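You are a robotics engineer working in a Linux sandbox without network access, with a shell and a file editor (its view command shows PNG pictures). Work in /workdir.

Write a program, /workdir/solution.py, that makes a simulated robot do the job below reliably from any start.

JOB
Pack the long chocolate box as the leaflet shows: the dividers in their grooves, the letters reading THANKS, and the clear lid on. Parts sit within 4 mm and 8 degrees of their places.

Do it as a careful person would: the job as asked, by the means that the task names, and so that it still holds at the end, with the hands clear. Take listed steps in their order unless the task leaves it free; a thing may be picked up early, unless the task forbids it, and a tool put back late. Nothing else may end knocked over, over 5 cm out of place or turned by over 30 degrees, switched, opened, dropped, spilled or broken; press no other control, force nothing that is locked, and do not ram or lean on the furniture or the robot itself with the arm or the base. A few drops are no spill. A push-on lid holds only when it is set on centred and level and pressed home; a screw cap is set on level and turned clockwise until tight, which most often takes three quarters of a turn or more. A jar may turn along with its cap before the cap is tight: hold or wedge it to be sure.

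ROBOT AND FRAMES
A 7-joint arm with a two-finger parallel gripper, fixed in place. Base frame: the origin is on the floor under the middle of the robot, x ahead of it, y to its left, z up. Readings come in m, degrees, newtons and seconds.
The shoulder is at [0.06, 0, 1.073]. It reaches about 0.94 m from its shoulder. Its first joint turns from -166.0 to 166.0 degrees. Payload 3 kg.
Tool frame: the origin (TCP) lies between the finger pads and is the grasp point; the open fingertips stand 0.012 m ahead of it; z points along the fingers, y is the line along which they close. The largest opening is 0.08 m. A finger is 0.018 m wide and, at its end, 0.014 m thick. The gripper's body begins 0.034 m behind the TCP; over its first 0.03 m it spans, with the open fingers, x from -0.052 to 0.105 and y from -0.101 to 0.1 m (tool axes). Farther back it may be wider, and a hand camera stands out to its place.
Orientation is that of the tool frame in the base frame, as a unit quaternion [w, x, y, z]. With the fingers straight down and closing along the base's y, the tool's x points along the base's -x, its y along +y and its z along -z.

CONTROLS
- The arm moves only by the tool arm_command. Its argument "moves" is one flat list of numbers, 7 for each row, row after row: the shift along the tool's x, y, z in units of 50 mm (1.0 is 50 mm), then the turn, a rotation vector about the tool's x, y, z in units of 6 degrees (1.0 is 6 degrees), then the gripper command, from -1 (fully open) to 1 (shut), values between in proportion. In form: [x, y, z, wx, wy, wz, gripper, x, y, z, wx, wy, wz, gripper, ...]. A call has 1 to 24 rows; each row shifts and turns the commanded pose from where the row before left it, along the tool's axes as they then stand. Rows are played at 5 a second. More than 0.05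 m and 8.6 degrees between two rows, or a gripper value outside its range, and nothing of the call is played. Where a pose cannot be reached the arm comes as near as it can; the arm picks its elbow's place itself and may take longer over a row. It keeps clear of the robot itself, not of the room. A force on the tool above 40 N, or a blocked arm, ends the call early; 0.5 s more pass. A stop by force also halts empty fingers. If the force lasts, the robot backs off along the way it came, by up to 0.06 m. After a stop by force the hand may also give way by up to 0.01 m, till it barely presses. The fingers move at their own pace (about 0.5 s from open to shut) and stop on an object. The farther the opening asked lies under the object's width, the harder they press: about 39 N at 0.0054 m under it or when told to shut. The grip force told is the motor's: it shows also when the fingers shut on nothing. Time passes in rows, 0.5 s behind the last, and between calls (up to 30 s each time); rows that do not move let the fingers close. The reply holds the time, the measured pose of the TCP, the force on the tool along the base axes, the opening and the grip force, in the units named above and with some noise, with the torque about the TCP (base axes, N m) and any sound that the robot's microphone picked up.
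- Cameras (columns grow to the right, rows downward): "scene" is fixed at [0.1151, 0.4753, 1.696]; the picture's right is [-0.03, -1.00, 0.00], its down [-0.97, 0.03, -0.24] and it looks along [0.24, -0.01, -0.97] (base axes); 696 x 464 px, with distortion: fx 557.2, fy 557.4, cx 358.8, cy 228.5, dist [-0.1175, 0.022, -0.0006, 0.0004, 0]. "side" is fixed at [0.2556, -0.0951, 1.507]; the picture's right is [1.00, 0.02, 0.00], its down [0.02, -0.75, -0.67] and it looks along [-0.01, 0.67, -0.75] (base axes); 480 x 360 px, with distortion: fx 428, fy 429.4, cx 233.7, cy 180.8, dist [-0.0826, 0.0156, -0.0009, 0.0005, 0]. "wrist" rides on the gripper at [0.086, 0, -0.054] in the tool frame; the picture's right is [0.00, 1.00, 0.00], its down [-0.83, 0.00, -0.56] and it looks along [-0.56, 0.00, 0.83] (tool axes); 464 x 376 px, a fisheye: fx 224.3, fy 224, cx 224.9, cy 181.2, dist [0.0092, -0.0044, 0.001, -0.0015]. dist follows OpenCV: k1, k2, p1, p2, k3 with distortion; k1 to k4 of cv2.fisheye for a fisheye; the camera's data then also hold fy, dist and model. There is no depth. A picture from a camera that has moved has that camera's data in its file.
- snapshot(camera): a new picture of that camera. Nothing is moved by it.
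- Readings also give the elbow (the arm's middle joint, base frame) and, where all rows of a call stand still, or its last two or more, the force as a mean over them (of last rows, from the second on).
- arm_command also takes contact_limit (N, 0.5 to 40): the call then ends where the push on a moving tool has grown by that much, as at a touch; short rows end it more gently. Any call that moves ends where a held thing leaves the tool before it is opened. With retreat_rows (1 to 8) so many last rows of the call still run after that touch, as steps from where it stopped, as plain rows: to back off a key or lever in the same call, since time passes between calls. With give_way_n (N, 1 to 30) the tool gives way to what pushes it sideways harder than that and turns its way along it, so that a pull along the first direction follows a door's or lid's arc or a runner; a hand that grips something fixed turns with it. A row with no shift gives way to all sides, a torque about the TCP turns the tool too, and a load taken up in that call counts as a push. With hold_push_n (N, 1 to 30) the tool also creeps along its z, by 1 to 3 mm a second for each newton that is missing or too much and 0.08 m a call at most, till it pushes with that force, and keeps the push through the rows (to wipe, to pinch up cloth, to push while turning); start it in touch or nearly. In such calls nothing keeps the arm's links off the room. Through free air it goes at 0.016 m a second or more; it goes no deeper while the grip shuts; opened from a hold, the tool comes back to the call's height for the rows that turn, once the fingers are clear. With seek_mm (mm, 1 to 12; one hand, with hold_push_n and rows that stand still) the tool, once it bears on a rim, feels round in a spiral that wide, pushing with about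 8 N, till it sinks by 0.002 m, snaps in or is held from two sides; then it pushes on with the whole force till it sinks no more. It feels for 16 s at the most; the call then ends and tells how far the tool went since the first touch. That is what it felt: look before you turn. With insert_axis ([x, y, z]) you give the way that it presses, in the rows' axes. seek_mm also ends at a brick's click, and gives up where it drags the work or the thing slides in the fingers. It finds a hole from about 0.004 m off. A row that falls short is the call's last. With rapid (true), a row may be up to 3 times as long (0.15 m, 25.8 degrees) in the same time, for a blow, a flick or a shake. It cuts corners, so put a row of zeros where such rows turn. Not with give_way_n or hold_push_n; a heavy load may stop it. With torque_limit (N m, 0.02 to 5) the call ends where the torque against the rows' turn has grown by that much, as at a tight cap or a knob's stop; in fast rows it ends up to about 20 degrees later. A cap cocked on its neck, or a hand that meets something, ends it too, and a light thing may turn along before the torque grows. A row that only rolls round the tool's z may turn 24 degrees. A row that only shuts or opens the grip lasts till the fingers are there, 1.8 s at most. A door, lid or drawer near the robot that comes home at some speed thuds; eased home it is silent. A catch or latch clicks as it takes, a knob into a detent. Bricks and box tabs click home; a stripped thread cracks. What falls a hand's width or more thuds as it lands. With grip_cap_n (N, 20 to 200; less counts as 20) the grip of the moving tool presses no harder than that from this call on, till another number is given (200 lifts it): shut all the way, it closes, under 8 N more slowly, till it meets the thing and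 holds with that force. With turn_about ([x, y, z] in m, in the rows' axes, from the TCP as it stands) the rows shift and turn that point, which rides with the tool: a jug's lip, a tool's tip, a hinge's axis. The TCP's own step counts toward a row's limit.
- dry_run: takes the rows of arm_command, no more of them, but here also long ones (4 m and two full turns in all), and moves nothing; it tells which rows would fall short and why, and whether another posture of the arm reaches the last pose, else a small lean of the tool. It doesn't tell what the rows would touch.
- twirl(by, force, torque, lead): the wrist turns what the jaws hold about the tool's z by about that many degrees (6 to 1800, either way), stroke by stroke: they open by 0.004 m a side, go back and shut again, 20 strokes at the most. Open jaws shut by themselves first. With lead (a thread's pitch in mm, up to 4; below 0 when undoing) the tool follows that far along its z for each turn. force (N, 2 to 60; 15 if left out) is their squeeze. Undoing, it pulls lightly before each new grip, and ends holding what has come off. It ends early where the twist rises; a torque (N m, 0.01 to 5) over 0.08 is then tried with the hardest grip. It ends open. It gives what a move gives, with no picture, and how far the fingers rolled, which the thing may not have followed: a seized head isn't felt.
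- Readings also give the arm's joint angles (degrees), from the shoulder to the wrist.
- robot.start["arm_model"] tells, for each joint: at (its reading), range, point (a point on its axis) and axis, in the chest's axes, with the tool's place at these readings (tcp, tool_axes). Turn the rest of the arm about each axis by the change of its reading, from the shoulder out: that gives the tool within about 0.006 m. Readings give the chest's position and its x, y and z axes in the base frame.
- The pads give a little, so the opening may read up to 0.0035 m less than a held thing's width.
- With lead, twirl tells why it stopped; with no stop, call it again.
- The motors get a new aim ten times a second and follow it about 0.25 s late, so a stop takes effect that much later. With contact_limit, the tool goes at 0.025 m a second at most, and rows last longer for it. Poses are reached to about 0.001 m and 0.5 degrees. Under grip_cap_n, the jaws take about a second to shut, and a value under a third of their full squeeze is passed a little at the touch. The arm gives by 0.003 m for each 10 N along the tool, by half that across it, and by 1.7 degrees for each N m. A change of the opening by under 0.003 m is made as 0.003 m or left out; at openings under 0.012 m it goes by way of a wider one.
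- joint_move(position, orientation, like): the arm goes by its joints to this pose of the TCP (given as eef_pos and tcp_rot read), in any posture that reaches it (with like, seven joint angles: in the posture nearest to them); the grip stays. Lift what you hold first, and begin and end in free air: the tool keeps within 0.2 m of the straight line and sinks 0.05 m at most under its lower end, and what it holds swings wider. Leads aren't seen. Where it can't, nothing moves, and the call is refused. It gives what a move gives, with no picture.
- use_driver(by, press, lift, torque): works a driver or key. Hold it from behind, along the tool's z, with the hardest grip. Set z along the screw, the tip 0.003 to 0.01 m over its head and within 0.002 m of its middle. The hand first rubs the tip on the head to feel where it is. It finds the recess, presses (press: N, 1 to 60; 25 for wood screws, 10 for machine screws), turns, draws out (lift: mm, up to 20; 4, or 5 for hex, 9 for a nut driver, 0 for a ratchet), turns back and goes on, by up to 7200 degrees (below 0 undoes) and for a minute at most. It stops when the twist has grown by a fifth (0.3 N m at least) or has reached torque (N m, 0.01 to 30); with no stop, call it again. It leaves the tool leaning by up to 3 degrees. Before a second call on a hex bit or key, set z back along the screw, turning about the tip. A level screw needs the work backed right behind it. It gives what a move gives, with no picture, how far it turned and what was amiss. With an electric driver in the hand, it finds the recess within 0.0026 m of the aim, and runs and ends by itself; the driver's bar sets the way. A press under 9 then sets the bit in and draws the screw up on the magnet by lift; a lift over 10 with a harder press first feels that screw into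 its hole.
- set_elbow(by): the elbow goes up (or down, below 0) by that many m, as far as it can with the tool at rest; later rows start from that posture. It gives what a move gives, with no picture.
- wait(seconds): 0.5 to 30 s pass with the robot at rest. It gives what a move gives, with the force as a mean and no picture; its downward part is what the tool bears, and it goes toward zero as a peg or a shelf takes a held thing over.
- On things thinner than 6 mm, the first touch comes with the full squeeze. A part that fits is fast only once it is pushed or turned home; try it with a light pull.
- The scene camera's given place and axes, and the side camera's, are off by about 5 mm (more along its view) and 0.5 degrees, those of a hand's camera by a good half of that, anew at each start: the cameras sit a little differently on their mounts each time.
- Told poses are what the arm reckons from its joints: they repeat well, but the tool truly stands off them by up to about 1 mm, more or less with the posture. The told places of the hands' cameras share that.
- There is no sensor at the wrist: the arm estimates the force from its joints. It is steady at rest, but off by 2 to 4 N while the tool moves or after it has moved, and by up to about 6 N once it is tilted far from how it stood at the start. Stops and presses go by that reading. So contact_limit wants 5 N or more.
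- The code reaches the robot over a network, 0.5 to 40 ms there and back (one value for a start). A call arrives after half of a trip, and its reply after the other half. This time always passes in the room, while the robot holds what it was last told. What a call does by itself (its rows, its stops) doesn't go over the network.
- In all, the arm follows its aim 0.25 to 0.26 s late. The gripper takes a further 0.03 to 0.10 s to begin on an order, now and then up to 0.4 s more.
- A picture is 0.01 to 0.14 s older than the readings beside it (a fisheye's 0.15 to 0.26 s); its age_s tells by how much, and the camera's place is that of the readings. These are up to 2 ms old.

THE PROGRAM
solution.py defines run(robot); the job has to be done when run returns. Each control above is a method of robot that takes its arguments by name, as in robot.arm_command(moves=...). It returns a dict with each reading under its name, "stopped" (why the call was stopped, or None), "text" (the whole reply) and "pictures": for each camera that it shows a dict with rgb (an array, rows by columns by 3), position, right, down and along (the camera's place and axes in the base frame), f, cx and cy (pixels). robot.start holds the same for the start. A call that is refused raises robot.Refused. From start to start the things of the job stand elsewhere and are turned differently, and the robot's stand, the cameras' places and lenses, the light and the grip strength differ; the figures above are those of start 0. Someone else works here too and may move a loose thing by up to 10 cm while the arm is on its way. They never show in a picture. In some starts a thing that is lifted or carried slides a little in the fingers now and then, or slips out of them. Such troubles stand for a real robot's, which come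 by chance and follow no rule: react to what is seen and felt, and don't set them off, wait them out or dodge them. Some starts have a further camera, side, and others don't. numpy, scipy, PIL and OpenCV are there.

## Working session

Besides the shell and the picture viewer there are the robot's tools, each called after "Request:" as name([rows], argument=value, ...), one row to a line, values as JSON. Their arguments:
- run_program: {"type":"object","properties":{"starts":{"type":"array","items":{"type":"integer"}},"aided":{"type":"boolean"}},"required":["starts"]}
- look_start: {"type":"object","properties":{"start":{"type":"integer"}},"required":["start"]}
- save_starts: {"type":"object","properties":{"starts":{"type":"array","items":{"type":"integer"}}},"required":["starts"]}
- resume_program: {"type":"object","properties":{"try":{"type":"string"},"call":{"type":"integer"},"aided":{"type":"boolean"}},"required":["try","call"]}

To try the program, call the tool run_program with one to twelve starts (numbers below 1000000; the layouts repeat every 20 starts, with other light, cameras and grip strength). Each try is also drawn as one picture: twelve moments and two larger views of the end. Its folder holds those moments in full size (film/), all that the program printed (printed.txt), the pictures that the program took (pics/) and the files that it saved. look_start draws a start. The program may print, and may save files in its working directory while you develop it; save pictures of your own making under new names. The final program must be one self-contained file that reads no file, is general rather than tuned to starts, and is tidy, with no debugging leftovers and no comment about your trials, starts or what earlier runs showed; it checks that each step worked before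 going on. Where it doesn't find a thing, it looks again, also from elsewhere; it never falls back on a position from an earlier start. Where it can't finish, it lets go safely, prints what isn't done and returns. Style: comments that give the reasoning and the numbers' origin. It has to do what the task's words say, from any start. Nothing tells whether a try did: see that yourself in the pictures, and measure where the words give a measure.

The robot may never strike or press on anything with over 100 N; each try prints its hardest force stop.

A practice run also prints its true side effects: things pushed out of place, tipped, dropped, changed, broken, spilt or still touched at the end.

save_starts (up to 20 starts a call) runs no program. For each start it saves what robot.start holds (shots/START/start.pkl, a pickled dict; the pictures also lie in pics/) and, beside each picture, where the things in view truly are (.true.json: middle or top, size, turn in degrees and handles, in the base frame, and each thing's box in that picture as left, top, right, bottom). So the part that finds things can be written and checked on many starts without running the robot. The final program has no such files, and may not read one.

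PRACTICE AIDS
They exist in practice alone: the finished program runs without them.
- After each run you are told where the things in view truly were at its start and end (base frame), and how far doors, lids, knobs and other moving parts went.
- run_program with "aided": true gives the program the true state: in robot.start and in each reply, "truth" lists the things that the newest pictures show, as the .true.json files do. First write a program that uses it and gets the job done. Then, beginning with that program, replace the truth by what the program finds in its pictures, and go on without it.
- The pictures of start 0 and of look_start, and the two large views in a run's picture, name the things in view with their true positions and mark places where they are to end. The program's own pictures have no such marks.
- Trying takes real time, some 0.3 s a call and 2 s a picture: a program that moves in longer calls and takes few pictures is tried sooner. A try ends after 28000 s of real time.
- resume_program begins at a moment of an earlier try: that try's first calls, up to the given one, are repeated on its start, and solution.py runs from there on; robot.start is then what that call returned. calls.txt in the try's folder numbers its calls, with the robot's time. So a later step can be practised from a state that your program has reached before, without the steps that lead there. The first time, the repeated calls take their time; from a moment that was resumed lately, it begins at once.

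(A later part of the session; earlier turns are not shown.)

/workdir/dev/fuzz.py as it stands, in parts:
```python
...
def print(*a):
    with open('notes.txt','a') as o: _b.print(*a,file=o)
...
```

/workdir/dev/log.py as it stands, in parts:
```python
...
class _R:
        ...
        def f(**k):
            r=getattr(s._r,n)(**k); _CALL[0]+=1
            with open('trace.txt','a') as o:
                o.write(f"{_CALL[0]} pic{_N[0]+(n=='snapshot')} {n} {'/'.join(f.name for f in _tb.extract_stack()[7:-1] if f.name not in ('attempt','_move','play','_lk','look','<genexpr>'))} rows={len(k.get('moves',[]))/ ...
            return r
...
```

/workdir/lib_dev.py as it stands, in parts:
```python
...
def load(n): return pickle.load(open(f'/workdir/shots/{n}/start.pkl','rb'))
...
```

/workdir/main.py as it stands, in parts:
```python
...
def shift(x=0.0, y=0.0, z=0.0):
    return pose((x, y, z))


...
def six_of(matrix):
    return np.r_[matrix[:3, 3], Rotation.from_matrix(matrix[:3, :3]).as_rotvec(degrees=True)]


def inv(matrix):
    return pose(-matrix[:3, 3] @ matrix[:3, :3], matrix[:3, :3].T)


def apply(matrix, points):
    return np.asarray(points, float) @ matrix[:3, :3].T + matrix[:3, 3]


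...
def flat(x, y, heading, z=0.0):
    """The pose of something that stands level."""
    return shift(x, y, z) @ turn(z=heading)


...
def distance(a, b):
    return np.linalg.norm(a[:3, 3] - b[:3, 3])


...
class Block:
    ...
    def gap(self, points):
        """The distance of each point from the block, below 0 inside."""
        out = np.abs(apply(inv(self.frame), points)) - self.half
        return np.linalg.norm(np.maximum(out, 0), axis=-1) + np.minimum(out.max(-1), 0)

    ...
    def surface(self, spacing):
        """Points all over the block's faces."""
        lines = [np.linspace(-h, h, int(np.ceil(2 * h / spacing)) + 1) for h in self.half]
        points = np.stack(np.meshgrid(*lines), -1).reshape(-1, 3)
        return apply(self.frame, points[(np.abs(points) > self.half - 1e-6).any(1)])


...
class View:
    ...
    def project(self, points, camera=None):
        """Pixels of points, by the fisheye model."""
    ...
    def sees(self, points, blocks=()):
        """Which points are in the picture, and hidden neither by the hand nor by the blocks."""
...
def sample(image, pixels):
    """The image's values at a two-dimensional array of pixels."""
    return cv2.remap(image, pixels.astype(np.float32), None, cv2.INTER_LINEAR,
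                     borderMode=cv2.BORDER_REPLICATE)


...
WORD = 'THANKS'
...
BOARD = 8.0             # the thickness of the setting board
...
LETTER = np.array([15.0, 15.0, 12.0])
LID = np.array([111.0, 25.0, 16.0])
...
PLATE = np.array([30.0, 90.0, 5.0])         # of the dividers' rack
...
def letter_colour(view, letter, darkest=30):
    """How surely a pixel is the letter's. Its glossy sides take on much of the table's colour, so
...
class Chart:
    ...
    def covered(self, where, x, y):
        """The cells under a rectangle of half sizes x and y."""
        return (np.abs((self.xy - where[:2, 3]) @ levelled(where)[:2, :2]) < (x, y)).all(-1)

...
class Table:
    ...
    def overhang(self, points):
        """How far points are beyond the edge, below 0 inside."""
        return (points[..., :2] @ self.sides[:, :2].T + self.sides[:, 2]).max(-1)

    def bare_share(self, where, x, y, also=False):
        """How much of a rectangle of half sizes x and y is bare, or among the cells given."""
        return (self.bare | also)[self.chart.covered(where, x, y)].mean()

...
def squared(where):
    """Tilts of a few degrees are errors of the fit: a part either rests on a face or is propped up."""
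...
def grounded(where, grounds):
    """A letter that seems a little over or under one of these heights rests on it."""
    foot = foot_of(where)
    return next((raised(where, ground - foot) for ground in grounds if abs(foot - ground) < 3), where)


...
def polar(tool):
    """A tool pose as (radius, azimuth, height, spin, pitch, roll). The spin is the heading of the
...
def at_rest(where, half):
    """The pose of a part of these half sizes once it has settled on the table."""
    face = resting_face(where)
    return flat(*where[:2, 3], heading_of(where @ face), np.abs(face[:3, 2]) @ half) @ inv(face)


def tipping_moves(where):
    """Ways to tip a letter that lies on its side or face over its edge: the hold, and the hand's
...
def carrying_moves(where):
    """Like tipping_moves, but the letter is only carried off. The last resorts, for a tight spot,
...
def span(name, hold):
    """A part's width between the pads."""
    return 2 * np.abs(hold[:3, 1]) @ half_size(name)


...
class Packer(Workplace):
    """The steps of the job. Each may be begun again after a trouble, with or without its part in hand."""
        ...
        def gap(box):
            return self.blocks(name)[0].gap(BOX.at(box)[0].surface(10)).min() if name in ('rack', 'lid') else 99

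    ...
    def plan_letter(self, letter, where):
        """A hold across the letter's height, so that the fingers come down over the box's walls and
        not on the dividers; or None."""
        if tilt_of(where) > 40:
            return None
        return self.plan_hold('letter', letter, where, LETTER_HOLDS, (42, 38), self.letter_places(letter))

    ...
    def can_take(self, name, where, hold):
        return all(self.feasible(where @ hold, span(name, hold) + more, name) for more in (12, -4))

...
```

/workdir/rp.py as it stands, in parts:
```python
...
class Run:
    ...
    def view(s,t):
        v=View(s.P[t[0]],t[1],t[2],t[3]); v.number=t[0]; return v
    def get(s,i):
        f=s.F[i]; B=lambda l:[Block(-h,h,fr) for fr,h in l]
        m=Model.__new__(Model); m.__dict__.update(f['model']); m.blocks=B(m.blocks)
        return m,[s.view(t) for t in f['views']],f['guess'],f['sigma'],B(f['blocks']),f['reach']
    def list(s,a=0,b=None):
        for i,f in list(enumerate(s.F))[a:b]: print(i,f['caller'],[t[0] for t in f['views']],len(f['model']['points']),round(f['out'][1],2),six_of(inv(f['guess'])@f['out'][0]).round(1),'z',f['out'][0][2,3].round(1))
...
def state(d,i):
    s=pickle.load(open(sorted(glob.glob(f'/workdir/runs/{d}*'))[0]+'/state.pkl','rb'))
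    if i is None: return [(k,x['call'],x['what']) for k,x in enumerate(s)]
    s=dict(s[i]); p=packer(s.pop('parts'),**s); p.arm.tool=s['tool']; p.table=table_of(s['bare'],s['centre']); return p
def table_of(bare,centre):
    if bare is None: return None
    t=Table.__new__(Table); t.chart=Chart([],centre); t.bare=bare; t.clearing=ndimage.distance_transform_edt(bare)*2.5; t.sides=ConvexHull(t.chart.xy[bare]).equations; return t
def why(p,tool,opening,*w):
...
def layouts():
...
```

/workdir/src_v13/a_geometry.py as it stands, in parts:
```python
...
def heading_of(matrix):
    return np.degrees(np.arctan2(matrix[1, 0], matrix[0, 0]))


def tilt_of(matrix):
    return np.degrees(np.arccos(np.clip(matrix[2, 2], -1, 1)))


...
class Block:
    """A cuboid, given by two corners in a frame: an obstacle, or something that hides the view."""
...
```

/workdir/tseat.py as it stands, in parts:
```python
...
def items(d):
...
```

```bash
cd /workdir && cat src/e_letters.py; sed -n 1,187p src/d_survey.py
```

```text
# ------------------------------------------------------------------------ measuring a letter

ROUNDING = 1.5          # of a letter's edges
PIPING = 12.4           # the height of the strokes over its middle
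COMPASS = np.array([(np.cos(a), np.sin(a)) for a in np.radians(np.arange(0, 360, 11.25))])


class Silhouette:
    """A letter's outline in one view: how far it reaches in each direction of the COMPASS, on a
    plane through its rough place that faces the camera."""

    def __init__(self, view, letter, near, blocks):
        eye = view.camera[:3, 3]
        self.view, self.depth = view, np.linalg.norm(near - eye)
        ahead = (near - eye) / self.depth
        right = np.cross(view.camera[:3, 1], ahead)
        right /= np.linalg.norm(right)
        self.frame = pose(eye, np.column_stack([right, np.cross(ahead, right), ahead]))
        line = np.arange(-50, 50.1, 0.5)
        plane = np.stack(np.meshgrid(line, line), -1)
        points = apply(self.frame, np.dstack([plane, np.full(plane.shape[:2], self.depth)]))
        seen = view.sees(points, blocks)
        mask = (sample(letter_colour(view, letter, 14), view.project(points)) > 0.5) & seen
        mask = ndimage.binary_fill_holes(ndimage.binary_opening(mask, np.ones((3, 3))))
        labels, _ = ndimage.label(ndimage.binary_opening(mask, np.ones((7, 7))))
        sizes = np.bincount(labels.ravel(), np.exp(-(plane ** 2).sum(-1) / 30 ** 2).ravel(), 2)
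        patch = labels == sizes[1:].argmax() + 1
        patch = ndimage.binary_dilation(patch, iterations=3, mask=mask)
        self.found = 450 < patch.sum() * 0.25 < 2200        # mm^2; a face has 750 to 900
        if self.found:
            reaches = plane[patch] @ COMPASS.T
            self.reach = reaches.max(0) + 0.15
            # Where something covers the letter, the patch's border is not the letter's.
            self.sure = ndimage.binary_erosion(seen, iterations=3)[patch][reaches.argmax(0)]
            self.middle = apply(self.frame, (*2 * self.reach @ COMPASS / len(COMPASS), self.depth))

    def at_height(self, z):
        eye = self.frame[:3, 3]
        return eye + (self.middle - eye) * (z - eye[2]) / (self.middle[2] - eye[2])

    def misses(self, where):
        corners = apply(inv(self.frame) @ where, SIGNS * (LETTER - ROUNDING))
        reach = ((corners[:, :2] @ COMPASS.T + ROUNDING) * self.depth / corners[:, 2:]).max(0)
        return (reach - self.reach) * self.sure


def foot_of(where):
    """The height of a letter's lowest point."""
    return apply(where, SIGNS * (LETTER - ROUNDING))[:, 2].min() - ROUNDING


def fit_silhouettes(silhouettes, guess):
    """The pose near a guess whose outlines suit best, after the cost of its misses."""
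    def misses(x):
        where = shift(*x[:3]) @ guess @ turn(*x[3:])
        # It can't be sunk into the table, and lies more likely flat than aslant.
        rest = [2 * min(foot_of(where), 0), *(0.01 * x[3:5])]
        return np.concatenate([s.misses(where) for s in silhouettes] + [rest])
    best = least_squares(misses, np.zeros(6), loss='cauchy', f_scale=0.6, max_nfev=25)
    return best.cost, shift(*best.x[:3]) @ guess @ turn(*best.x[3:])


def facing(where, view):
    """The cosine between a frame's z axis and the way to the camera."""
    towards = view.camera[:3, 3] - apply(where, (0, 0, LETTER[2]))
    return towards @ where[:3, 2] / np.linalg.norm(towards)


def legibility(letter, where, view):
    """How well the top face, at this pose, correlates with the letter's strokes."""
    face = np.stack(np.meshgrid(*[np.arange(-12, 12.1, 0.75)] * 2), -1)
    points = apply(where, np.dstack([face, np.full(face.shape[:2], PIPING)]))
    seen = view.sees(points)
    if facing(where, view) < 0.25 or seen.mean() < 0.6:
        return 0.0
    ink = ramp(-stroke_distance(letter, face), -2.2, -0.6)[seen]
    light = sample(view.channel('light'), view.project(points))[seen]
    # A bare face has next to no contrast; the added 4 grey levels keep its noise from correlating.
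    return -np.mean((ink - ink.mean()) * (light - light.mean())) / (ink.std() * np.hypot(light.std(), 4))


def read_letter(letter, shapes, views):
    """Of the poses that have the outline of one of the shapes, the one that the strokes show, and
    whether they show at all. If not, they are taken to be on the face that was seen least."""
    options = [shape @ turn(x=flip) @ turn(z=spin)
               for shape, flip, spin in product(shapes, (0, 180), range(0, 360, 90))]
    scores = [max(legibility(letter, option, view) for view in views) for option in options]
    if max(scores) > 0.45:
        return options[int(np.argmax(scores))], True
    return min(options[:8], key=lambda option: max(facing(option, view) for view in views)), False


def stroke_edges(letter):
    edges = []
    for a, b in segments_of(letter):
        across = np.array([a[1] - b[1], b[0] - a[0]]) / np.linalg.norm(b - a)
        for share in np.linspace(0, 1, int(np.linalg.norm(b - a) / 1.5) + 2)[1:-1]:
            for s in (1, -1):
                point = a + share * (b - a) + s * 1.15 * across
                if stroke_distance(letter, point + s * across) > 1.9:
                    edges.append(((*point - 0.01 * (b - a), PIPING), (*point + 0.01 * (b - a), PIPING), 1,
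                                  (*s * across, 0), 'light'))
    return edges


def letter_model(letter, strokes=True):
    edges = body_edges(LETTER, 0.3 * ROUNDING, (10, 10, 8), letter) + (stroke_edges(letter) if strokes else [])
    return Model(edges, [Block(2 - LETTER, LETTER - 2)])


def squared(where):
    """Tilts of a few degrees are errors of the fit: a part either rests on a face or is propped up."""
    up = np.abs(where[2, :3]).argmax()
    axis = where[:3, up] * np.sign(where[2, up])
    if axis[2] < np.cos(np.radians(6)):
        return where
    return pose(where[:3, 3], turn(*np.degrees(np.cross(axis, (0, 0, 1))))[:3, :3] @ where[:3, :3])


def grounded(where, grounds):
    """A letter that seems a little over or under one of these heights rests on it."""
    foot = foot_of(where)
    return next((raised(where, ground - foot) for ground in grounds if abs(foot - ground) < 3), where)


def letter_pose(letter, silhouettes, near, blocks):
    """A letter's pose from its outlines, whether its strokes were seen, and how well it all fits."""
    views = [silhouette.view for silhouette in silhouettes]
    rough = min((fit_silhouettes(silhouettes, flat(*near[:2], spin, near[2])) for spin in (0, 22, 45, 67)),
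                key=lambda result: result[0])[1]
    # It is nearly a cube, so any of its axes may be the short one.
    shapes = sorted((fit_silhouettes(silhouettes, rough @ axis) for axis in (turn(), turn(x=90), turn(y=90))),
                    key=lambda result: result[0])
    where, read = read_letter(letter, [shape for _, shape in shapes], views)
    where, share = fit(letter_model(letter, read), views, where, (2, 2, 2, 8, 8, 3), blocks, 6)
    return squared(where), read, share

# --------------------------------------------------------------------------------------- survey

def table_gain(view, centre):
    """Gains for red, green and blue that give the table top its usual colour. The table is the
    commonest colour around the middle of the work."""
    grid = np.mgrid[-250:250:5, -250:250:5, 0:1].reshape(3, 100, 100).transpose(1, 2, 0) + (*centre, 0)
    pixels, seen = view.project(grid), view.sees(grid)
    colours, hues = sample(view.rgb, pixels)[seen], sample(view.hue, pixels)[seen]
    bluish = hues[:, 1] - hues[:, 0] > np.percentile(hues[:, 1] - hues[:, 0], 80) - 0.08
    return TABLE_RGB / np.median(colours[bluish], 0)


def likeness(view, name, width):
    """How like the named colour each pixel is, from 0 to 1."""
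    return np.exp(-0.5 * ((view.hue - np.float32(HUES[name])) ** 2).sum(-1) / width ** 2)


def whiteness(view):
    return ramp(likeness(view, 'white', 0.12), 0.1, 0.5) * ramp(view.channel('light'), 100, 140)


def tableness(view):
    return ramp(likeness(view, 'table', 0.08), 0.2, 0.6) * ramp(view.channel('light'), 30, 50)


def gold_lines(view):
    yellow = view.channel('yellow')
    return ramp(cv2.GaussianBlur(yellow, (0, 0), 0.7) - cv2.medianBlur(yellow, 5), 2, 12)


def letter_colour(view, letter, darkest=30):
    """How surely a pixel is the letter's. Its glossy sides take on much of the table's colour, so
    half the way to its hue is enough, unless that is the very hue of another letter."""
    least = 55 if letter == 'N' else 40
    rival = np.max([likeness(view, other, 0.1) for other in WORD if other != letter], 0)
    return (ramp(view.channel(letter), least - 10, least + 10) * (1 - ramp(rival, 0.2, 0.5))
            * ramp(view.channel('light'), darkest, 1.5 * darkest))


class Chart:
    """The table seen from straight above, put together from several views."""
    CELL, REACH = 2.5, 600

    def __init__(self, views, centre):
        self.views, self.origin = views, np.subtract(centre, self.REACH)
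        line = np.arange(0, 2 * self.REACH, self.CELL)
        self.xy = np.stack(np.meshgrid(line, line), -1) + self.origin
        self.blocks, self.lookups = [], {}

    def hide(self, blocks):
        self.blocks, self.lookups = self.blocks + blocks, {}

    def lookup(self, view, height):
        """The pixel and the weight of each cell, worked out on a coarser grid."""
        size = self.xy.shape[:2]
        coarse = cv2.resize(self.xy, None, fx=0.25, fy=0.25, interpolation=cv2.INTER_AREA)
        points = np.dstack([coarse, np.full(coarse.shape[:2], height)])
        seen = view.sees(points, self.blocks + [block.grown(4) for block in view.hand])
        # Things far out in a picture are small and seen from the side: they count less.
        weight = seen * (300 / np.linalg.norm(points - view.camera[:3, 3], axis=-1)) ** 4
        return cv2.resize(view.project(points), size), cv2.resize(weight, size)

    def layer(self, measure, height):
        """A measure of the pictures at that height, as a mean of the views that see the spot."""
        if height not in self.lookups:
            self.lookups[height] = [self.lookup(view, height) for view in self.views]
        total = sum(sample(measure(view).astype(np.float32), pixels) * weight
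                    for view, (pixels, weight) in zip(self.views, self.lookups[height]))
        return (total / (sum(weight for _, weight in self.lookups[height]) + 1e-3)).astype(np.float32)

    def covered(self, where, x, y):
        """The cells under a rectangle of half sizes x and y."""
        return (np.abs((self.xy - where[:2, 3]) @ levelled(where)[:2, :2]) < (x, y)).all(-1)

    def peaks(self, score, count, apart):
        """The cells and scores of the best places, each some mm from the better ones."""
        score, found = score.copy(), []
        for _ in range(count):
            cell = np.unravel_index(score.argmax(), score.shape)
            found.append((cell, score[cell]))
            score[np.linalg.norm(self.xy - self.xy[cell], axis=-1) < apart] = -np.inf
        return found

    def match(self, probes, span, count=3):
        """The level poses that suit a template best. A probe is (layer, weight, rectangles); the
        layer's mean over the rectangles (x0, x1, y0, y1) goes into the score with that weight."""
        size = len(self.xy)
        best, angles = np.full((size, size), -np.inf), np.zeros((size, size))
        for angle in np.arange(0, span, 3.0):
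            matrix = cv2.getRotationMatrix2D((size / 2, size / 2), angle, 1)
            score = np.zeros((size, size), np.float32)
            for layer, weight, rectangles in probes:
                turned = cv2.warpAffine(layer, matrix, (size, size))
                for rectangle in rectangles:
                    x0, x1, y0, y1 = np.round(np.divide(rectangle, self.CELL)).astype(int)
                    mean = cv2.blur(turned, (x1 - x0 + 1, y1 - y0 + 1), anchor=(0, 0))
                    score += weight / len(rectangles) * np.roll(mean, (-y0, -x0), (0, 1))
            score = cv2.warpAffine(score, matrix, (size, size), flags=cv2.WARP_INVERSE_MAP)
            angles[score > best] = angle
            best = np.maximum(best, score)
        return [flat(*self.xy[cell], angles[cell]) for cell, _ in self.peaks(best, count, 25)]

    def find(self, model, probes, least, span=180, height=0.0):
        """The best match whose edges then fit the pictures too, or None."""
        for guess in self.match(probes, span):
            where, share = fit(model, self.views, guess @ shift(z=height), (5, 5, 2, 0, 0, 2), self.blocks, 6)
            if share > least:
                return where
        return None


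def block_probes(layer, x, y):
    """A template: the layer is high on a rectangle, and low along its sides and ends."""
    return [(layer, 1, [(-x, x, -y, y)]),
            (layer, -0.5, [(-x, x, y + 5, y + 12), (-x, x, -y - 12, -y - 5)]),
            (layer, -0.5, [(x + 5, x + 12, -y, y), (-x - 12, -x - 5, -y, y)])]


def find_leaflet(chart):
    white, table = chart.layer(whiteness, 0), chart.layer(tableness, 0)
    return chart.find(LEAFLET, [(white, 1.5, [(-205, 205, 5, 30)]), (table, 0.5, [(-205, 205, -20, -5)]),
                                (white, -1, [(-205, 205, -20, -5)]),
                                (white, -0.7, [(218, 240, 0, 20), (-240, -218, 0, 20)])], 0.75, 360)


def find_box(chart, taken):
    solid = chart.layer(lambda view: 1 - np.maximum(tableness(view), whiteness(view)), 10)
    gold = chart.layer(lambda view: ramp(-view.hue[..., 1], 0.35, 0.7), 10)
    return chart.find(BOX, block_probes(solid * ~taken, 115, 29) + block_probes(0.5 * gold, 115, 29), 0.42)


def find_rack(chart, taken):
    warm = chart.layer(lambda view: ramp(view.hue[..., 0] - view.hue[..., 1], 0.1, 0.4), 10)
    return chart.find(RACK, block_probes(warm * ~taken, 30, 90), 0.55)


def find_lid(chart, taken):
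    lines = chart.layer(gold_lines, 32) * ~taken
    ribbon = chart.layer(lambda view: ramp(view.channel('violet'), 20, 50), 32)
    return chart.find(LID_MODEL, [(lines, 1, [(-108, 108, 22, 25), (-108, 108, -25, -22)]),
                                  (lines, -1, [(-108, 108, -15, 15)]), (ribbon, 0.3, [(-3, 3, -22, 22)])],
                      0.4, height=LID[2])


class Table:
    """The table top as far as it shows: the convex outline of its bare patches."""

    def __init__(self, chart):
        """Those are the blue patches larger than any tile of the floor."""
        labels, _ = ndimage.label(ndimage.binary_opening(chart.layer(tableness, 0) > 0.6, np.ones((3, 3))))
        self.chart = chart
        self.bare = (labels > 0) & (np.bincount(labels.ravel())[labels] * chart.CELL ** 2 > 80 ** 2)
        if not self.bare.any():
            raise Trouble('the table is not to be seen')
        self.sides = ConvexHull(chart.xy[self.bare]).equations
        self.clearing = ndimage.distance_transform_edt(self.bare) * chart.CELL

    def overhang(self, points):
        """How far points are beyond the edge, below 0 inside."""
        return (points[..., :2] @ self.sides[:, :2].T + self.sides[:, 2]).max(-1)

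    def bare_share(self, where, x, y, also=False):
        """How much of a rectangle of half sizes x and y is bare, or among the cells given."""
        return (self.bare | also)[self.chart.covered(where, x, y)].mean()

    def open_spots(self, room):
        """Spots 20 mm apart with that much bare table all round."""
        return self.chart.xy[::8, ::8][self.clearing[::8, ::8] > room]

    def open_strips(self, half, room):
        """Level poses with that much bare table all round a line of that half length, the roomiest first."""
        strips = np.reshape([flat(*spot, heading) for spot in self.open_spots(room)
                             for heading in range(0, 360, 15)], (-1, 4, 4))
        points = strips[:, None, :2, 3] + np.linspace(-half, half, 5)[:, None] * strips[:, None, :2, 0]
        cells = ((points - self.chart.origin) / self.chart.CELL).T[::-1]
        rooms = ndimage.map_coordinates(self.clearing, cells, order=0).min(0)
        return strips[np.argsort(-rooms)[:np.sum(rooms > room)]]


def letter_patches(chart, letter, allowed):
    """Likely places of a letter, the best first: letter-sized patches of its colour."""
    colour = chart.layer(lambda view: letter_colour(view, letter), 22)
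    inner, outer = cv2.blur(colour, (11, 11)), cv2.blur(colour, (27, 27))
    score = (inner - 1.5 * outer) * allowed
    return [chart.xy[cell] for cell, value in chart.peaks(score, 3, 40) if value > 0.15]
```

```bash
cd /workdir && cat > t281.py <<'E'
from rp import *
from collections import Counter
p=state('065_start281',13)
for n,w in p.parts.items(): print(n,w[:3,3].round(1),round(heading_of(w)),round(tilt_of(w)))
for L in 'HS':
    w=p.parts[L]
    c=Counter()
    for hold,pitch in carrying_moves(w):
        c[why(p,w@hold,span(L,hold)+12,L)]+=1
    print(L,c.most_common())
E
python t281.py; cat tmoved.py; sed -n 1,60p src/a_geometry.py
```

```text
leaflet [473.7 652.7   2.7] -46 0
box [374.  545.9   0.7] -46 0
rack [175.1 668.8  -0.2] -25 0
lid [271.6 477.   16. ] -45 0
H [440.5 615.1  12. ] -50 0
S [480.7 594.3  12. ] 65 0
H [('S+leaflet', 236), ('S+leaflet+reach', 227), ('leaflet', 199), ('S', 106), ('box+leaflet', 80), ('S+box', 76), ('leaflet+reach', 65), ('S+leaflet+tips', 44), ('S+box+leaflet', 38), ('leaflet+tips', 32), ('box+leaflet+reach', 23), ('S+leaflet+reach+tips', 21), ('S+box+leaflet+reach', 20), ('box+leaflet+tips', 20), ('S+body+box', 20), ('S+body+leaflet+reach', 19), ('S+box+reach', 16), ('box', 15), ('S+box+leaflet+tips', 13), ('S+body+leaflet', 12), ('S+box+tips', 9), ('body+box+leaflet', 8), ('S+body+box+leaflet', 8), ('S+tips', 7), ('S+box+leaflet+reach+tips', 7), ('box+tips', 6), ('leaflet+reach+tips', 5), ('S+body+leaflet+reach+tips', 5), ('body+box+leaflet+reach', 4), ('body+leaflet+reach', 3), ('S+body+box+leaflet+tips', 3), ('S+reach', 3), ('box+leaflet+reach+tips', 2), ('body+leaflet', 2), ('S+body+box+leaflet+reach', 2), ('S+box+reach+tips', 2), ('S+body+box+tips', 2), ('body+box+tips', 2), ('body+box+leaflet+tips', 2), ('body+box',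 2), ('S+body+leaflet+tips', 1), ('body+leaflet+reach+tips', 1)]
S [('H+leaflet', 294), ('H+leaflet+reach', 231), ('leaflet', 227), ('leaflet+reach', 107), ('H', 56), ('H+leaflet+tips', 51), ('box+leaflet', 50), ('H+box', 47), ('H+box+leaflet', 42), ('H+leaflet+reach+tips', 24), ('leaflet+reach+tips', 23), ('leaflet+tips', 23), ('H+body+leaflet+reach', 22), ('box+leaflet+reach', 20), ('H+box+leaflet+reach', 16), ('box+leaflet+tips', 14), ('H+body+box+leaflet', 14), ('H+body+box', 13), ('H+box+reach', 11), ('H+box+leaflet+tips', 10), ('body+leaflet', 9), ('box+leaflet+reach+tips', 7), ('body+leaflet+reach', 7), ('H+box+leaflet+reach+tips', 7), ('body+box+leaflet', 6), ('H+box+tips', 6), ('H+body+leaflet+reach+tips', 6), ('H+body+leaflet', 4), ('H+body+box+leaflet+reach', 4), ('H+tips', 2), ('H+reach', 2), ('H+body+leaflet+tips', 2), ('H+body+box+tips', 2), ('H+body+box+leaflet+tips', 2), ('box+tips', 1), ('box', 1), ('body+box+tips', 1), ('body+box+leaflet+tips', 1), ('body+leaflet+reach+tips', 1), ('body+box', 1), ('body+leaflet+tips', 1)]
from rp import *
from multiprocessing import Pool
import time,sys
L=layouts()
HALF=dict(box=np.array([115.5,29.5,2]),rack=PLATE,lid=LID)
def clear(p,name):
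    if name in p.parts: p.table=table_of(p.table.bare|p.table.chart.covered(p.parts[name],*HALF.get(name,LETTER+8)[:2]+14)&(p.table.overhang(p.table.chart.xy)<0),p.centre)
def moved(k,name,seed):
    rng=np.random.default_rng([k,seed,len(name),ord(name[0])]); p=state(L[k],1); p.survey=lambda *a,**k:None
    for _ in range(200):
        r,a=rng.uniform(30,100),rng.uniform(0,6.283)
        w=shift(r*np.cos(a),r*np.sin(a))@p.parts[name]@turn(z=rng.uniform(-5,5))
        pts=apply(w,Block(-HALF[name],HALF[name]).surface(6)); pts[:,2]=2
        if min(b.gap(pts).min() for b in p.others(name))>5 and p.table.bare_share(w,*HALF[name][:2],p.table.chart.covered(p.parts[name],*HALF[name][:2]+15))>0.95:
            clear(p,name); p.parts[name]=w; return p
class Done(Exception): pass
def check(p):
    out=[]; p.rack_home=None
    def draw(name,hold,goal): out.append(f'{name}:{distance(goal,p.parts[name]):.0f}/{wrap(heading_of(goal)-heading_of(p.parts[name])):.0f}'); clear(p,name); p.parts[name]=goal
    p.draw=draw
    def stop(*a): raise Done
    p.arm.set_opening=stop
    ps=p.plan_slide
    def plan_slide(name,*a):
        r=ps(name,*a)
        if name=='lid': draw(name,r[0],r[1][-1])
        return r
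    p.plan_slide=plan_slide
    def att(label,f,*a):
        for _ in range(5):
            try: f(*a)
            except Done: return
            except Cramped as c: p.make_room(c.name)
        out.append('FAIL'+label)
    for i in range(5):
        att(f'card{i}',p.fetch_divider,i)
        p.slots.remove(min(p.slots,key=lambda i:polar(slot(p.parts['rack'],i))[0])); p.grooves.add(i)
    if p.rack_home: p.parts['rack']=p.rack_home[1]
    def let(l):
        if any(p.can_put('letter',pl,inv(w@h),38,*WORD) for h in LETTER_HOLDS for w in both_ways(np.eye(4)) for pl in p.letter_places(l)): raise Done
        raise Cramped(l)
    for l in WORD: att(l,let,l); clear(p,l); p.parts.pop(l,None); p.cells.add(l)
    att('lid',p.fetch_lid)
    return out
def one(a):
    p=moved(*a)
    if p is None: return a,None
    t=time.time(); pos=six_of(inv(p.parts['leaflet'])@p.parts[a[1]])[[0,1,5]].round().tolist(); r=round(polar(p.parts[a[1]])[0])
    return a,pos,r,check(p),round(time.time()-t)
if __name__=='__main__':
    cv2.setNumThreads(1)
    with Pool(2) as Q:
        for r in Q.imap(one,[eval(l[:l.index(')')+1]) for l in open(sys.argv[1]) if 'FAIL' in l or 'box:' in l] if '.' in sys.argv[1] else [(k,n,s) for s in range(int(sys.argv[1]),int(sys.argv[2])) for n in ('box','rack','lid') for k in range(20)]): print(*r,flush=True)
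"""Pack the chocolate box: five dividers, the letters THANKS, the clear lid.

Everything is measured with the wrist camera. A survey from above finds the parts by colour; close
up, models of their edges are fitted to the pictures. The box is measured again from right above
each place, in the same picture as the held part, so that the arm's own errors cancel.

Lengths are mm and angles degrees. Poses are 4 x 4 matrices in the base frame, with z counted from
the table top. The parts' sizes were measured on close pictures of them.
"""
import copy
from contextlib import suppress
from functools import lru_cache, partial
from itertools import chain, islice, product

import cv2
import numpy as np
from scipy import ndimage
from scipy.optimize import least_squares
from scipy.spatial import ConvexHull
from scipy.spatial.transform import Rotation


class Trouble(Exception):
    """A step did not go as planned; the message says how."""


class Slipped(Trouble):
    """The held part has left the fingers."""


class NoWay(Trouble):
    """None of the poses asked for can be got to."""


class Cramped(Trouble):
    """A part or its place is hemmed in or too far off."""

    def __init__(self, name):
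        super().__init__(f'there is no way to move the {name}')
        self.name = name


class Missing(Trouble):
    """A part is not where it was last seen."""

    def __init__(self, name):
        super().__init__(f'the {name} is not to be seen')
        self.name = name


# ---------------------------------------------------------------------------------------- poses

TABLE_HEIGHT = 720.0    # nominal; every close fit measures the height of its part again
SHOULDER = np.array([60.0, 0.0, 1073.0 - TABLE_HEIGHT])


def pose(position=(0, 0, 0), axes=np.eye(3)):
    matrix = np.eye(4)
    matrix[:3, :3], matrix[:3, 3] = axes, position
    return matrix
```

```bash
cd /workdir && cat >> t281.py <<'E'
ob=Packer.blocks
def blocks(self,*names):
    return ob(self,*[n for n in names if n not in list(WORD)])+[Block(-LETTER,LETTER,self.parts[n]) for n in names if n in list(WORD) and n in self.parts]
Packer.blocks=blocks
for L in 'HS':
    w=p.parts[L]
    print(L,p.plan_letter(L,w) is not None)
    c=Counter()
    for hold,pitch in carrying_moves(w):
        r=why(p,w@hold,span(L,hold)+12,L); c[r]+=1
        if not r: print(polar(w@hold).round(), span(L,hold).round())
    print(L,c.most_common(5),c[''])
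E
python t281.py | tail -n +9 | cut -c1-300; sed -n 60,182p src/a_geometry.py; sed -n 1,130p src/b_vision.py
```

```text
H False
[723.  58.  26. 327.  40. -15.] 44.0
[723.  58.  27. 327.  40. -15.] 44.0
[723.  58.  30. 162. -10.  15.] 36.0
[723.  58.  32. 342.  30. -15.] 38.0
[723.  58.  32. 342.  40. -15.] 39.0
H [('leaflet', 249), ('S+leaflet', 186), ('S+leaflet+reach', 182), ('leaflet+reach', 110), ('S', 101)] 5
S False
[728.  55.  26. 325.  30.  15.] 46.0
[728.  55.  27. 325.  30.  15.] 46.0
[728.  55.  26. 325.  40.  15.] 46.0
[728.  55.  27. 325.  40.  15.] 46.0
[728.  55.  27. 325.  40.  -0.] 42.0
S [('leaflet', 293), ('H+leaflet', 228), ('H+leaflet+reach', 188), ('leaflet+reach', 150), ('box+leaflet', 63)] 5
    return matrix


def shift(x=0.0, y=0.0, z=0.0):
    return pose((x, y, z))


def turn(x=0.0, y=0.0, z=0.0):
    """The turn by a rotation vector."""
    return pose(axes=cv2.Rodrigues(np.radians([x, y, z]))[0])


def step(six):
    """The pose of a shift and a rotation vector, given as six numbers."""
    return shift(*six[:3]) @ turn(*six[3:])


def six_of(matrix):
    return np.r_[matrix[:3, 3], Rotation.from_matrix(matrix[:3, :3]).as_rotvec(degrees=True)]


def inv(matrix):
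    return pose(-matrix[:3, 3] @ matrix[:3, :3], matrix[:3, :3].T)


def apply(matrix, points):
    return np.asarray(points, float) @ matrix[:3, :3].T + matrix[:3, 3]


def poses(positions, rotations):
    matrices = np.tile(np.eye(4), (len(positions), 1, 1))
    matrices[:, :3, 3], matrices[:, :3, :3] = positions, rotations.as_matrix()
    return matrices


def apply_each(matrices, points):
    return matrices[:, None, :3, 3] + points @ matrices[:, :3, :3].transpose(0, 2, 1)


def flat(x, y, heading, z=0.0):
    """The pose of something that stands level."""
    return shift(x, y, z) @ turn(z=heading)


def heading_of(matrix):
    return np.degrees(np.arctan2(matrix[1, 0], matrix[0, 0]))


def tilt_of(matrix):
    return np.degrees(np.arccos(np.clip(matrix[2, 2], -1, 1)))


def levelled(matrix):
    return flat(matrix[0, 3], matrix[1, 3], heading_of(matrix), matrix[2, 3])


def raised(matrix, height):
    return shift(z=height) @ matrix


def wrap(angle):
    return (angle + 180) % 360 - 180


def distance(a, b):
    return np.linalg.norm(a[:3, 3] - b[:3, 3])


def azimuth(point):
    """The direction of a point as seen from the shoulder."""
    return np.degrees(np.arctan2(point[1] - SHOULDER[1], point[0] - SHOULDER[0]))


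DOWN = turn(x=180)      # turns a level frame into that of a tool that points down, same x


class Block:
    """A cuboid, given by two corners in a frame: an obstacle, or something that hides the view."""

    def __init__(self, low, high, frame=np.eye(4)):
        low, high = np.minimum(low, high), np.maximum(low, high)
        self.frame = frame @ shift(*(low + high) / 2)
        self.half = (high - low) / 2

    def moved(self, matrix):
        return Block(-self.half, self.half, matrix @ self.frame)

    def grown(self, margin):
        return Block(-self.half - margin, self.half + margin, self.frame)

    def gap(self, points):
        """The distance of each point from the block, below 0 inside."""
        out = np.abs(apply(inv(self.frame), points)) - self.half
        return np.linalg.norm(np.maximum(out, 0), axis=-1) + np.minimum(out.max(-1), 0)

    def hides(self, points, eye):
        """Which points are hidden from the eye; those on the visible surface are not."""
        local = inv(self.frame)
        start = apply(local, points)
        ray = apply(local, eye) - start
        ray[np.abs(ray) < 1e-9] = 1e-9
        a, b = (0.4 - self.half - start) / ray, (self.half - 0.4 - start) / ray
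        enter, leave = np.minimum(a, b).max(-1), np.maximum(a, b).min(-1)
        return (leave > np.maximum(enter, 0)) & (enter < 1)

    def hit(self, eye, rays):
        """How far each ray from the eye goes till it meets the block, and across which axis."""
        start, rays = apply(inv(self.frame), eye), rays @ self.frame[:3, :3] + 1e-12
        middle, half = -start / rays, self.half / np.abs(rays)
        enter = (middle - half).max(-1)
        return np.where((middle + half).min(-1) > np.maximum(enter, 0), enter, np.inf), (middle - half).argmax(-1)

    def surface(self, spacing):
        """Points all over the block's faces."""
        lines = [np.linspace(-h, h, int(np.ceil(2 * h / spacing)) + 1) for h in self.half]
        points = np.stack(np.meshgrid(*lines), -1).reshape(-1, 3)
        return apply(self.frame, points[(np.abs(points) > self.half - 1e-6).any(1)])


def centred(x, y, bottom, top, frame=np.eye(4)):
    """A block of half sizes x and y around the z axis."""
    return Block((-x, -y, bottom), (x, y, top), frame)


# ------------------------------------------------------------------------------------- pictures

# The wrist camera in the tool frame, as told; the true mount is a few mm off (see calibrate).
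MOUNT = pose((85.6, -0.4, -52.9), np.array([[0, 1, 0], [-0.8268, 0, -0.5625], [-0.5625, 0, 0.8268]]).T)

# Colours as (log red/green, log blue/green), once the picture is balanced so that the table top
# has TABLE_RGB. Shadows and exposure leave such ratios alone.
TABLE_RGB = np.array([95.0, 115.0, 145.0])
HUES = dict(table=(-0.19, 0.23), white=(-0.02, 0.03), T=(0.4, 0.21), H=(0.09, -0.68),
            A=(-0.3, -0.36), N=(-0.33, 0.32), K=(0.42, -0.46), S=(0.19, 0.42))
# Mixes of red, green and blue that bring out the edges between the parts' colours.
MIXES = dict(light=(0.33, 0.34, 0.33), blue=(0, 0, 1), green=(0, 1, 0), yellow=(0.4, 0.4, -0.8),
             gold=(0, 0.65, -1), warm=(0.6, 0, -0.6), violet=(0.5, -1, 0.5))


def hand_blocks(opening):
    """The fingers and the hand's body in the tool frame."""
    blocks = [Block((-28, -102, -100), (28, 102, -34))]
    for side in (1, -1):
        pad = opening / 2
        blocks += [Block((-9.5, side * pad, -8), (9.5, side * (pad + 14), 12)),
                   Block((-10.5, side * (pad + 3), -20), (10.5, side * (pad + 21), -8)),
                   Block((-11.5, side * (pad + 8), -34), (11.5, side * (pad + 28), -20))]
    return blocks


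class View:
    """A picture of the wrist camera, with the tool's pose at that moment."""

    def __init__(self, picture, opening, mount, gain):
        axes = np.column_stack([picture[name] for name in ('right', 'down', 'along')])
        told = pose(np.multiply(picture['position'], 1000) - (0, 0, TABLE_HEIGHT),
                    Rotation.from_matrix(axes).as_matrix())
        self.tool = told @ inv(MOUNT)
        self.mount = mount
        self.picture = picture
        self.hand = [block.moved(self.tool) for block in hand_blocks(opening)]
        self.balance(gain)

    def balance(self, gain):
        self.rgb = (self.picture['rgb'] * gain).astype(np.float32)
        logs = np.log(cv2.GaussianBlur(self.rgb, (0, 0), 0.7) + 4)
        self.hue = logs[..., [0, 2]] - logs[..., [1]]
        self.channels = {}

    @property
    def camera(self):
        return self.tool @ self.mount

    def project(self, points, camera=None):
        """Pixels of points, by the fisheye model."""
        local = apply(inv(self.camera if camera is None else camera), points)
        off_axis = np.hypot(local[..., 0], local[..., 1]) + 1e-9
        angle = np.arctan2(off_axis, local[..., 2])
        lens = self.picture
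        scale = angle * np.polyval([*lens['dist'][::-1], 1], angle ** 2) / off_axis
        return local[..., :2] * scale[..., None] * (lens['f'], lens['fy']) + (lens['cx'], lens['cy'])

    def rays(self):
        """The direction that each pixel looks in."""
        lens, angles = self.picture, np.linspace(0, 1.5, 200)
        rows, columns = np.indices(self.rgb.shape[:2])
        plane = np.dstack([(columns - lens['cx']) / lens['f'], (rows - lens['cy']) / lens['fy']])
        radius = np.linalg.norm(plane, axis=-1, keepdims=True) + 1e-9
        angle = np.interp(radius, angles * np.polyval([*lens['dist'][::-1], 1], angles ** 2), angles)
        return np.dstack([plane / radius * np.sin(angle), np.cos(angle)]) @ self.camera[:3, :3].T

    def sees(self, points, blocks=()):
        """Which points are in the picture, and hidden neither by the hand nor by the blocks."""
        pixels = self.project(points)
        size = np.array(self.rgb.shape[1::-1])
        seen = ((pixels > 4) & (pixels < size - 5)).all(-1)
        seen &= np.linalg.norm(pixels - size / 2, axis=-1) < 225      # the lens's round field
        for block in [*self.hand, *blocks]:
            seen[seen] = ~block.hides(points[seen], self.camera[:3, 3])
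        return seen

    def channel(self, name):
        """A grey picture: a mix of the colours, or for a letter how far (in percent) the hue has
        gone from that of the table or board towards the letter's."""
        if name not in self.channels:
            if name in MIXES:
                image = self.rgb @ np.float32(MIXES[name])
            else:
                ways = [np.subtract(HUES[name], HUES[ground]) for ground in ('table', 'white')]
                offset = self.hue - HUES[name]
                image = 100 + 100 * np.min([offset @ way / (way @ way) for way in ways], 0)
                aside = np.min([np.abs(offset @ (way[1], -way[0])) / np.linalg.norm(way) for way in ways], 0)
                image = np.clip(image, -20, 110) * (1 - ramp(aside, 0.14, 0.3))
            self.channels[name] = image.astype(np.float32)
        return self.channels[name]

    def be_picky(self, letter):
        """On the box or the rack, H and K have to be told from gold and wood. By this measure of
        redness H has 0, gold 0.05 to 0.2, wood 0.15 to 0.23, and K 0.35."""
        redness = self.hue @ np.float32((1, 0.12))
        keep = dict(H=1 - ramp(redness, 0.03, 0.06), K=ramp(redness, 0.23, 0.29)).get(letter, 1)
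        self.channels[letter] = self.channel(letter) * keep


def ramp(values, low, high):
    return np.clip((values - low) / (high - low), 0, 1)


def sample(image, pixels):
    """The image's values at a two-dimensional array of pixels."""
    return cv2.remap(image, pixels.astype(np.float32), None, cv2.INTER_LINEAR,
                     borderMode=cv2.BORDER_REPLICATE)


# --------------------------------------------------------------------------------- edge fitting

class Model:
    """A part's visible edges as sample points, and the blocks that it is made of."""

    def __init__(self, edges, blocks=()):
        """An edge is (from, to, samples, the direction in which the channel grows, channel). One
        that shows only as part of the outline adds the normals of its two faces."""
        rows = [(np.add(a, np.subtract(b, a) * (i + 0.5) / count), np.subtract(b, a), rising, name,
                 faces or np.zeros((2, 3)))
                for a, b, count, rising, name, *faces in edges for i in range(count)]
        self.points, self.along, self.rising, self.names, self.faces = map(np.array, zip(*rows))
        self.along = self.along / np.linalg.norm(self.along, axis=1, keepdims=True)
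        self.blocks = list(blocks)

    def at(self, where):
        return [block.moved(where) for block in self.blocks]
```

```bash
cd /workdir && grep -l "met something" runs/0[3-6]*/printed.txt | while read f; do echo $f $(grep -c "met something" $f) $(grep "met something" $f | sort -u | sed 's/.*to the//') $(tail -1 $f); done; echo; cat runs/0[4-6]*/printed.txt | sed 's/the [THANKS]\b/the L/' | sort | uniq -c | sort -rn | head -30
```

```text
runs/034_start215/printed.txt 1 divider. Not done: divider 4, divider 5, the letter T, the letter H, the letter A, the letter N, the letter K, the letter S, the lid.
runs/034_start224/printed.txt 1 lid. The box is packed.
runs/059_start54/printed.txt 1 lid. The box is packed.
runs/065_start281/printed.txt 10 H. Not done: the letter H, the letter S, the lid.

     72 The box is packed.
     50 Trouble: there is no free way.
     30 Trouble: there is no way to move the L.
     23 Trouble: the part slipped out of the fingers.
     10 Trouble: there is no room to slide the lid.
     10 Trouble: the fingers met something on the way to the L.
     10 Trouble: the L is not to be seen.
      8 UNDONE []
      8 Trouble: the divider did not go in.
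      8 Trouble: the arm fell short.
      5 Trouble: the box is not to be seen.
      5 Not done: anything, since the parts were not found.
      4 slide lid [  0. -45.   0.]
      4 slide box [  0. -22.   0.]
      4 Trouble: there is no way to move the rack.
      4 Trouble: there is no way to move the lid.
      4 Trouble: the fingers did not get the L.
      3 slide lid [ 15. -45.   0.]
      3 True set()
      2 slide lid [ -0. -30.   0.]
      2 slide box [ 60.  15. -12.]
      2 slide box [ 30.  15. -12.]
      2 moved box (-392, -172, -80)
      2 moved box (-288, -168, -72)
      2 Trouble: there is no way to move the divider.
      2 Trouble: the rack is not to be seen.
      2 Trouble: the lid is not to be seen.
      2 Trouble: the fingers did not get the divider.
      2 Trouble: the L did not go in.
      2 Traceback (most recent call last):
```

```bash
cd /workdir && nproc && cat > tnb.py <<'E'
from rp import *
from multiprocessing import Pool
import time,sys
L=layouts()
HALF=dict(box=np.array([115.5,29.5,2]),rack=PLATE,lid=LID)
def half(n): return HALF.get(n,LETTER)
def clear(p,name):
    if name in p.parts: p.table=table_of(p.table.bare|p.table.chart.covered(flat(*p.parts[name][:2,3],heading_of(p.parts[name])),*HALF.get(name,LETTER+8)[:2]+14)&(p.table.overhang(p.table.chart.xy)<0),p.centre)
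@lru_cache(None)
def true_letters(k):
    p=state(L[k],1); F=pickle.load(open(f'runs/{L[k]}/fits.pkl','rb')); out={}
    for l in WORD:
        c=[f['out'][0] for f in F if 'letter_pose' in f['caller'] and l in p.parts and distance(f['out'][0],p.parts[l])<22]
        out[l]=grounded(squared(c[0]),(0,BOARD)) if c else flat(*p.parts[l][:2,3],20,12)
    return out
def moved(k,name,seed):
    rng=np.random.default_rng([k,seed,len(name),ord(name[0])]); p=state(L[k],1); p.survey=lambda *a,**k:None
    p.parts.update(true_letters(k)); p.measured={}
    def blk(n): return [Block(-LETTER,LETTER,p.parts[n])] if len(n)==1 else p.blocks(n)
    for _ in range(200):
        r,a=rng.uniform(30,100),rng.uniform(0,6.283)
        w=shift(r*np.cos(a),r*np.sin(a))@p.parts[name]
        if len(name)==1: w=at_rest(w,LETTER)
        pts=apply(w,Block(-half(name),half(name)).surface(6)); pts[:,2]=np.clip(pts[:,2],2,30)
        fl=flat(*w[:2,3],heading_of(w))
        if min(b.gap(pts).min() for n in p.parts if n!=name for b in blk(n))>5 and p.table.bare_share(fl,*half(name)[:2],np.any([p.table.chart.covered(flat(*p.parts[n][:2,3],heading_of(p.parts[n])),*half(n)[:2]+18) for n in p.parts if n!='leaflet'],0))>0.95:
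            clear(p,name); p.parts[name]=w; return p,[l for l in WORD if l==name or np.linalg.norm(pts-p.parts[l][:3,3],axis=1).min()<75]
    return None,None
ob=Packer.blocks
EX=[0]
def blocks(self,*names):
    if not EX[0]: return ob(self,*names)
    return ob(self,*[n for n in names if len(n)>1])+[Block(-LETTER,LETTER,self.parts[n]) for n in names if len(n)==1 and n in self.parts]
Packer.blocks=blocks
def way(p,l):
    w=p.parts[l]
    for EX[0] in (0,1):
        if p.plan_letter(l,w) is not None: return 'direct'+'*'*EX[0]
        n=len(list(islice((1 for h,_ in tipping_moves(w)+carrying_moves(w) if p.can_take(l,w,h)),3)))
        if n: return f'shift{n}'+'*'*EX[0]
def one(a):
    p,near=moved(*a)
    if p is None: return a,None
    p.grooves=set(range(5)); p.slots=set(); out=[]
    for l in 2*WORD:
        if l in p.cells: continue
        r=way(p,l) if l in near else 'direct'
        if r!='direct': out.append((l,r))
        if r: p.parts.pop(l); p.cells.add(l)
    return a,out,'FAIL' if len(p.cells)<6 else '',[(l,six_of(inv(p.parts['leaflet'])@p.parts[l])[:2].round().tolist()) for l in WORD if l not in p.cells]
if __name__=='__main__':
    cv2.setNumThreads(1)
    with Pool(2) as Q:
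        for r in Q.imap(one,[(k,n,s) for s in range(int(sys.argv[1]),int(sys.argv[2])) for k in range(20) for n in ('box','rack','lid',*WORD)]): print(*r,flush=True)
E
export OMP_NUM_THREADS=1 OPENBLAS_NUM_THREADS=1; time timeout 550 python tnb.py 0 4 > nb.txt; wc -l nb.txt; grep -c shift nb.txt; grep "FAIL\|\*" nb.txt
```

```text
2
720 nb.txt
190
(17, 'N', 0) [('N', None), ('K', 'shift3'), ('N', None)] FAIL [('N', [238.0, 21.0])]
(1, 'H', 2) [('H', 'shift3*')]  []
(9, 'A', 2) [('A', 'shift1*')]  []
(13, 'N', 2) [('N', None), ('N', None)] FAIL [('N', [243.0, 87.0])]
(5, 'N', 3) [('N', None), ('N', None)] FAIL [('N', [247.0, 33.0])]
real	2m1.035s
user	3m44.447s
sys	0m3.882s
```

```bash
cd /workdir && cat > tstray.py <<'E'
from rp import *
from multiprocessing import Pool
import sys,time
def one(d):
    d=d.split('/')[1]; r=Run(d); S=state(d,None); out=[]
    seen=set()
    for i,f in enumerate(r.F):
        if 'letter_pose' not in f['caller']: continue
        l=[n for n in f['model']['names'] if n in list(WORD)][0]
        if l in seen or f['out'][1]<0.55: continue
        seen.add(l)
        p=state(d,[k for k,c,w in S if w==('place_letter',l)][0]); where=f['out'][0]
        views=[r.view(t) for t in f['views']]; blocks=p.blocks('box','rack','leaflet')
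        t=time.time()
        grid=np.mgrid[-80:80:2,-80:80:2,0:1].reshape(3,80,80).transpose(1,2,0)+where[:3,3]
        vis=np.all([v.sees(grid,blocks) for v in views],0)&(p.table.overhang(grid)<0)
        for o in WORD:
            if o==l or o not in p.parts: continue
            hull=vis*np.min([sample(letter_colour(v,o),v.project(grid)) for v in views],0)
            dist=np.linalg.norm((grid-p.parts[o][:3,3])[...,:2],axis=-1)
            a=cv2.blur(hull*(dist>25),(13,13)).max(); b=cv2.blur(hull,(13,13)).max(); dd=distance(where,p.parts[o])
            if a>0.12 or dd<65: out.append(f'{d} {l} {o} stray {a:.2f} all {b:.2f} known at {dd:.0f}')
    return out
if __name__=='__main__':
    cv2.setNumThreads(1)
    with Pool(2) as Q:
        for r in Q.imap(one,sorted(glob.glob('runs/065*/fits.pkl')+glob.glob('runs/05[23]*/fits.pkl'))):
            for l in r: print(l,flush=True)
E
export OMP_NUM_THREADS=1 OPENBLAS_NUM_THREADS=1; time python tstray.py > stray.txt; sort -k5 -n -r stray.txt | head -25; echo; sort -k7 -n stray.txt | awk '$10<65' | head -12; wc -l stray.txt
```

```text
065_start282 T K stray 1.00 all 1.00 known at 142
065_start275 N K stray 1.00 all 1.00 known at 111
065_start279 T H stray 0.99 all 0.99 known at 198
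053_start270 H S stray 0.99 all 1.00 known at 80
065_start279 N K stray 0.98 all 0.98 known at 146
052_start255 N K stray 0.98 all 1.00 known at 111
052_start259 T H stray 0.94 all 0.94 known at 198
052_start259 N K stray 0.93 all 0.93 known at 146
065_start281 H S stray 0.89 all 0.89 known at 124
065_start282 T H stray 0.86 all 0.86 known at 359
065_start281 K H stray 0.69 all 0.69 known at 190
065_start277 A K stray 0.57 all 0.57 known at 258
065_start278 T H stray 0.56 all 0.56 known at 404
052_start258 T H stray 0.51 all 0.51 known at 402
053_start260 T H stray 0.44 all 0.44 known at 110
065_start275 H S stray 0.43 all 0.43 known at 234
052_start255 H S stray 0.41 all 0.41 known at 233
065_start280 T H stray 0.35 all 0.35 known at 110
065_start283 H S stray 0.29 all 0.29 known at 108
065_start281 S H stray 0.24 all 0.86 known at 45
053_start271 A S stray 0.23 all 0.31 known at 103
052_start251 A S stray 0.23 all 0.34 known at 104
052_start250 K S stray 0.19 all 0.19 known at 220
053_start264 K S stray 0.18 all 0.18 known at 131
065_start277 A S stray 0.15 all 0.15 known at 106

053_start272 T H stray 0.00 all 0.43 known at 64
052_start257 N K stray 0.00 all 0.58 known at 62
065_start283 A N stray 0.02 all 0.65 known at 63
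065_start277 N K stray 0.14 all 0.68 known at 61
065_start280 T A stray 0.00 all 0.81 known at 60
052_start263 K S stray 0.00 all 0.83 known at 61
065_start280 H A stray 0.00 all 0.85 known at 54
065_start281 S H stray 0.24 all 0.86 known at 45
052_start258 H K stray 0.00 all 0.90 known at 58
053_start269 A S stray 0.00 all 0.90 known at 51
065_start278 H K stray 0.02 all 0.91 known at 55
053_start267 A S stray 0.00 all 0.94 known at 58
48 stray.txt
real	0m25.417s
user	0m36.312s
sys	0m1.996s
```

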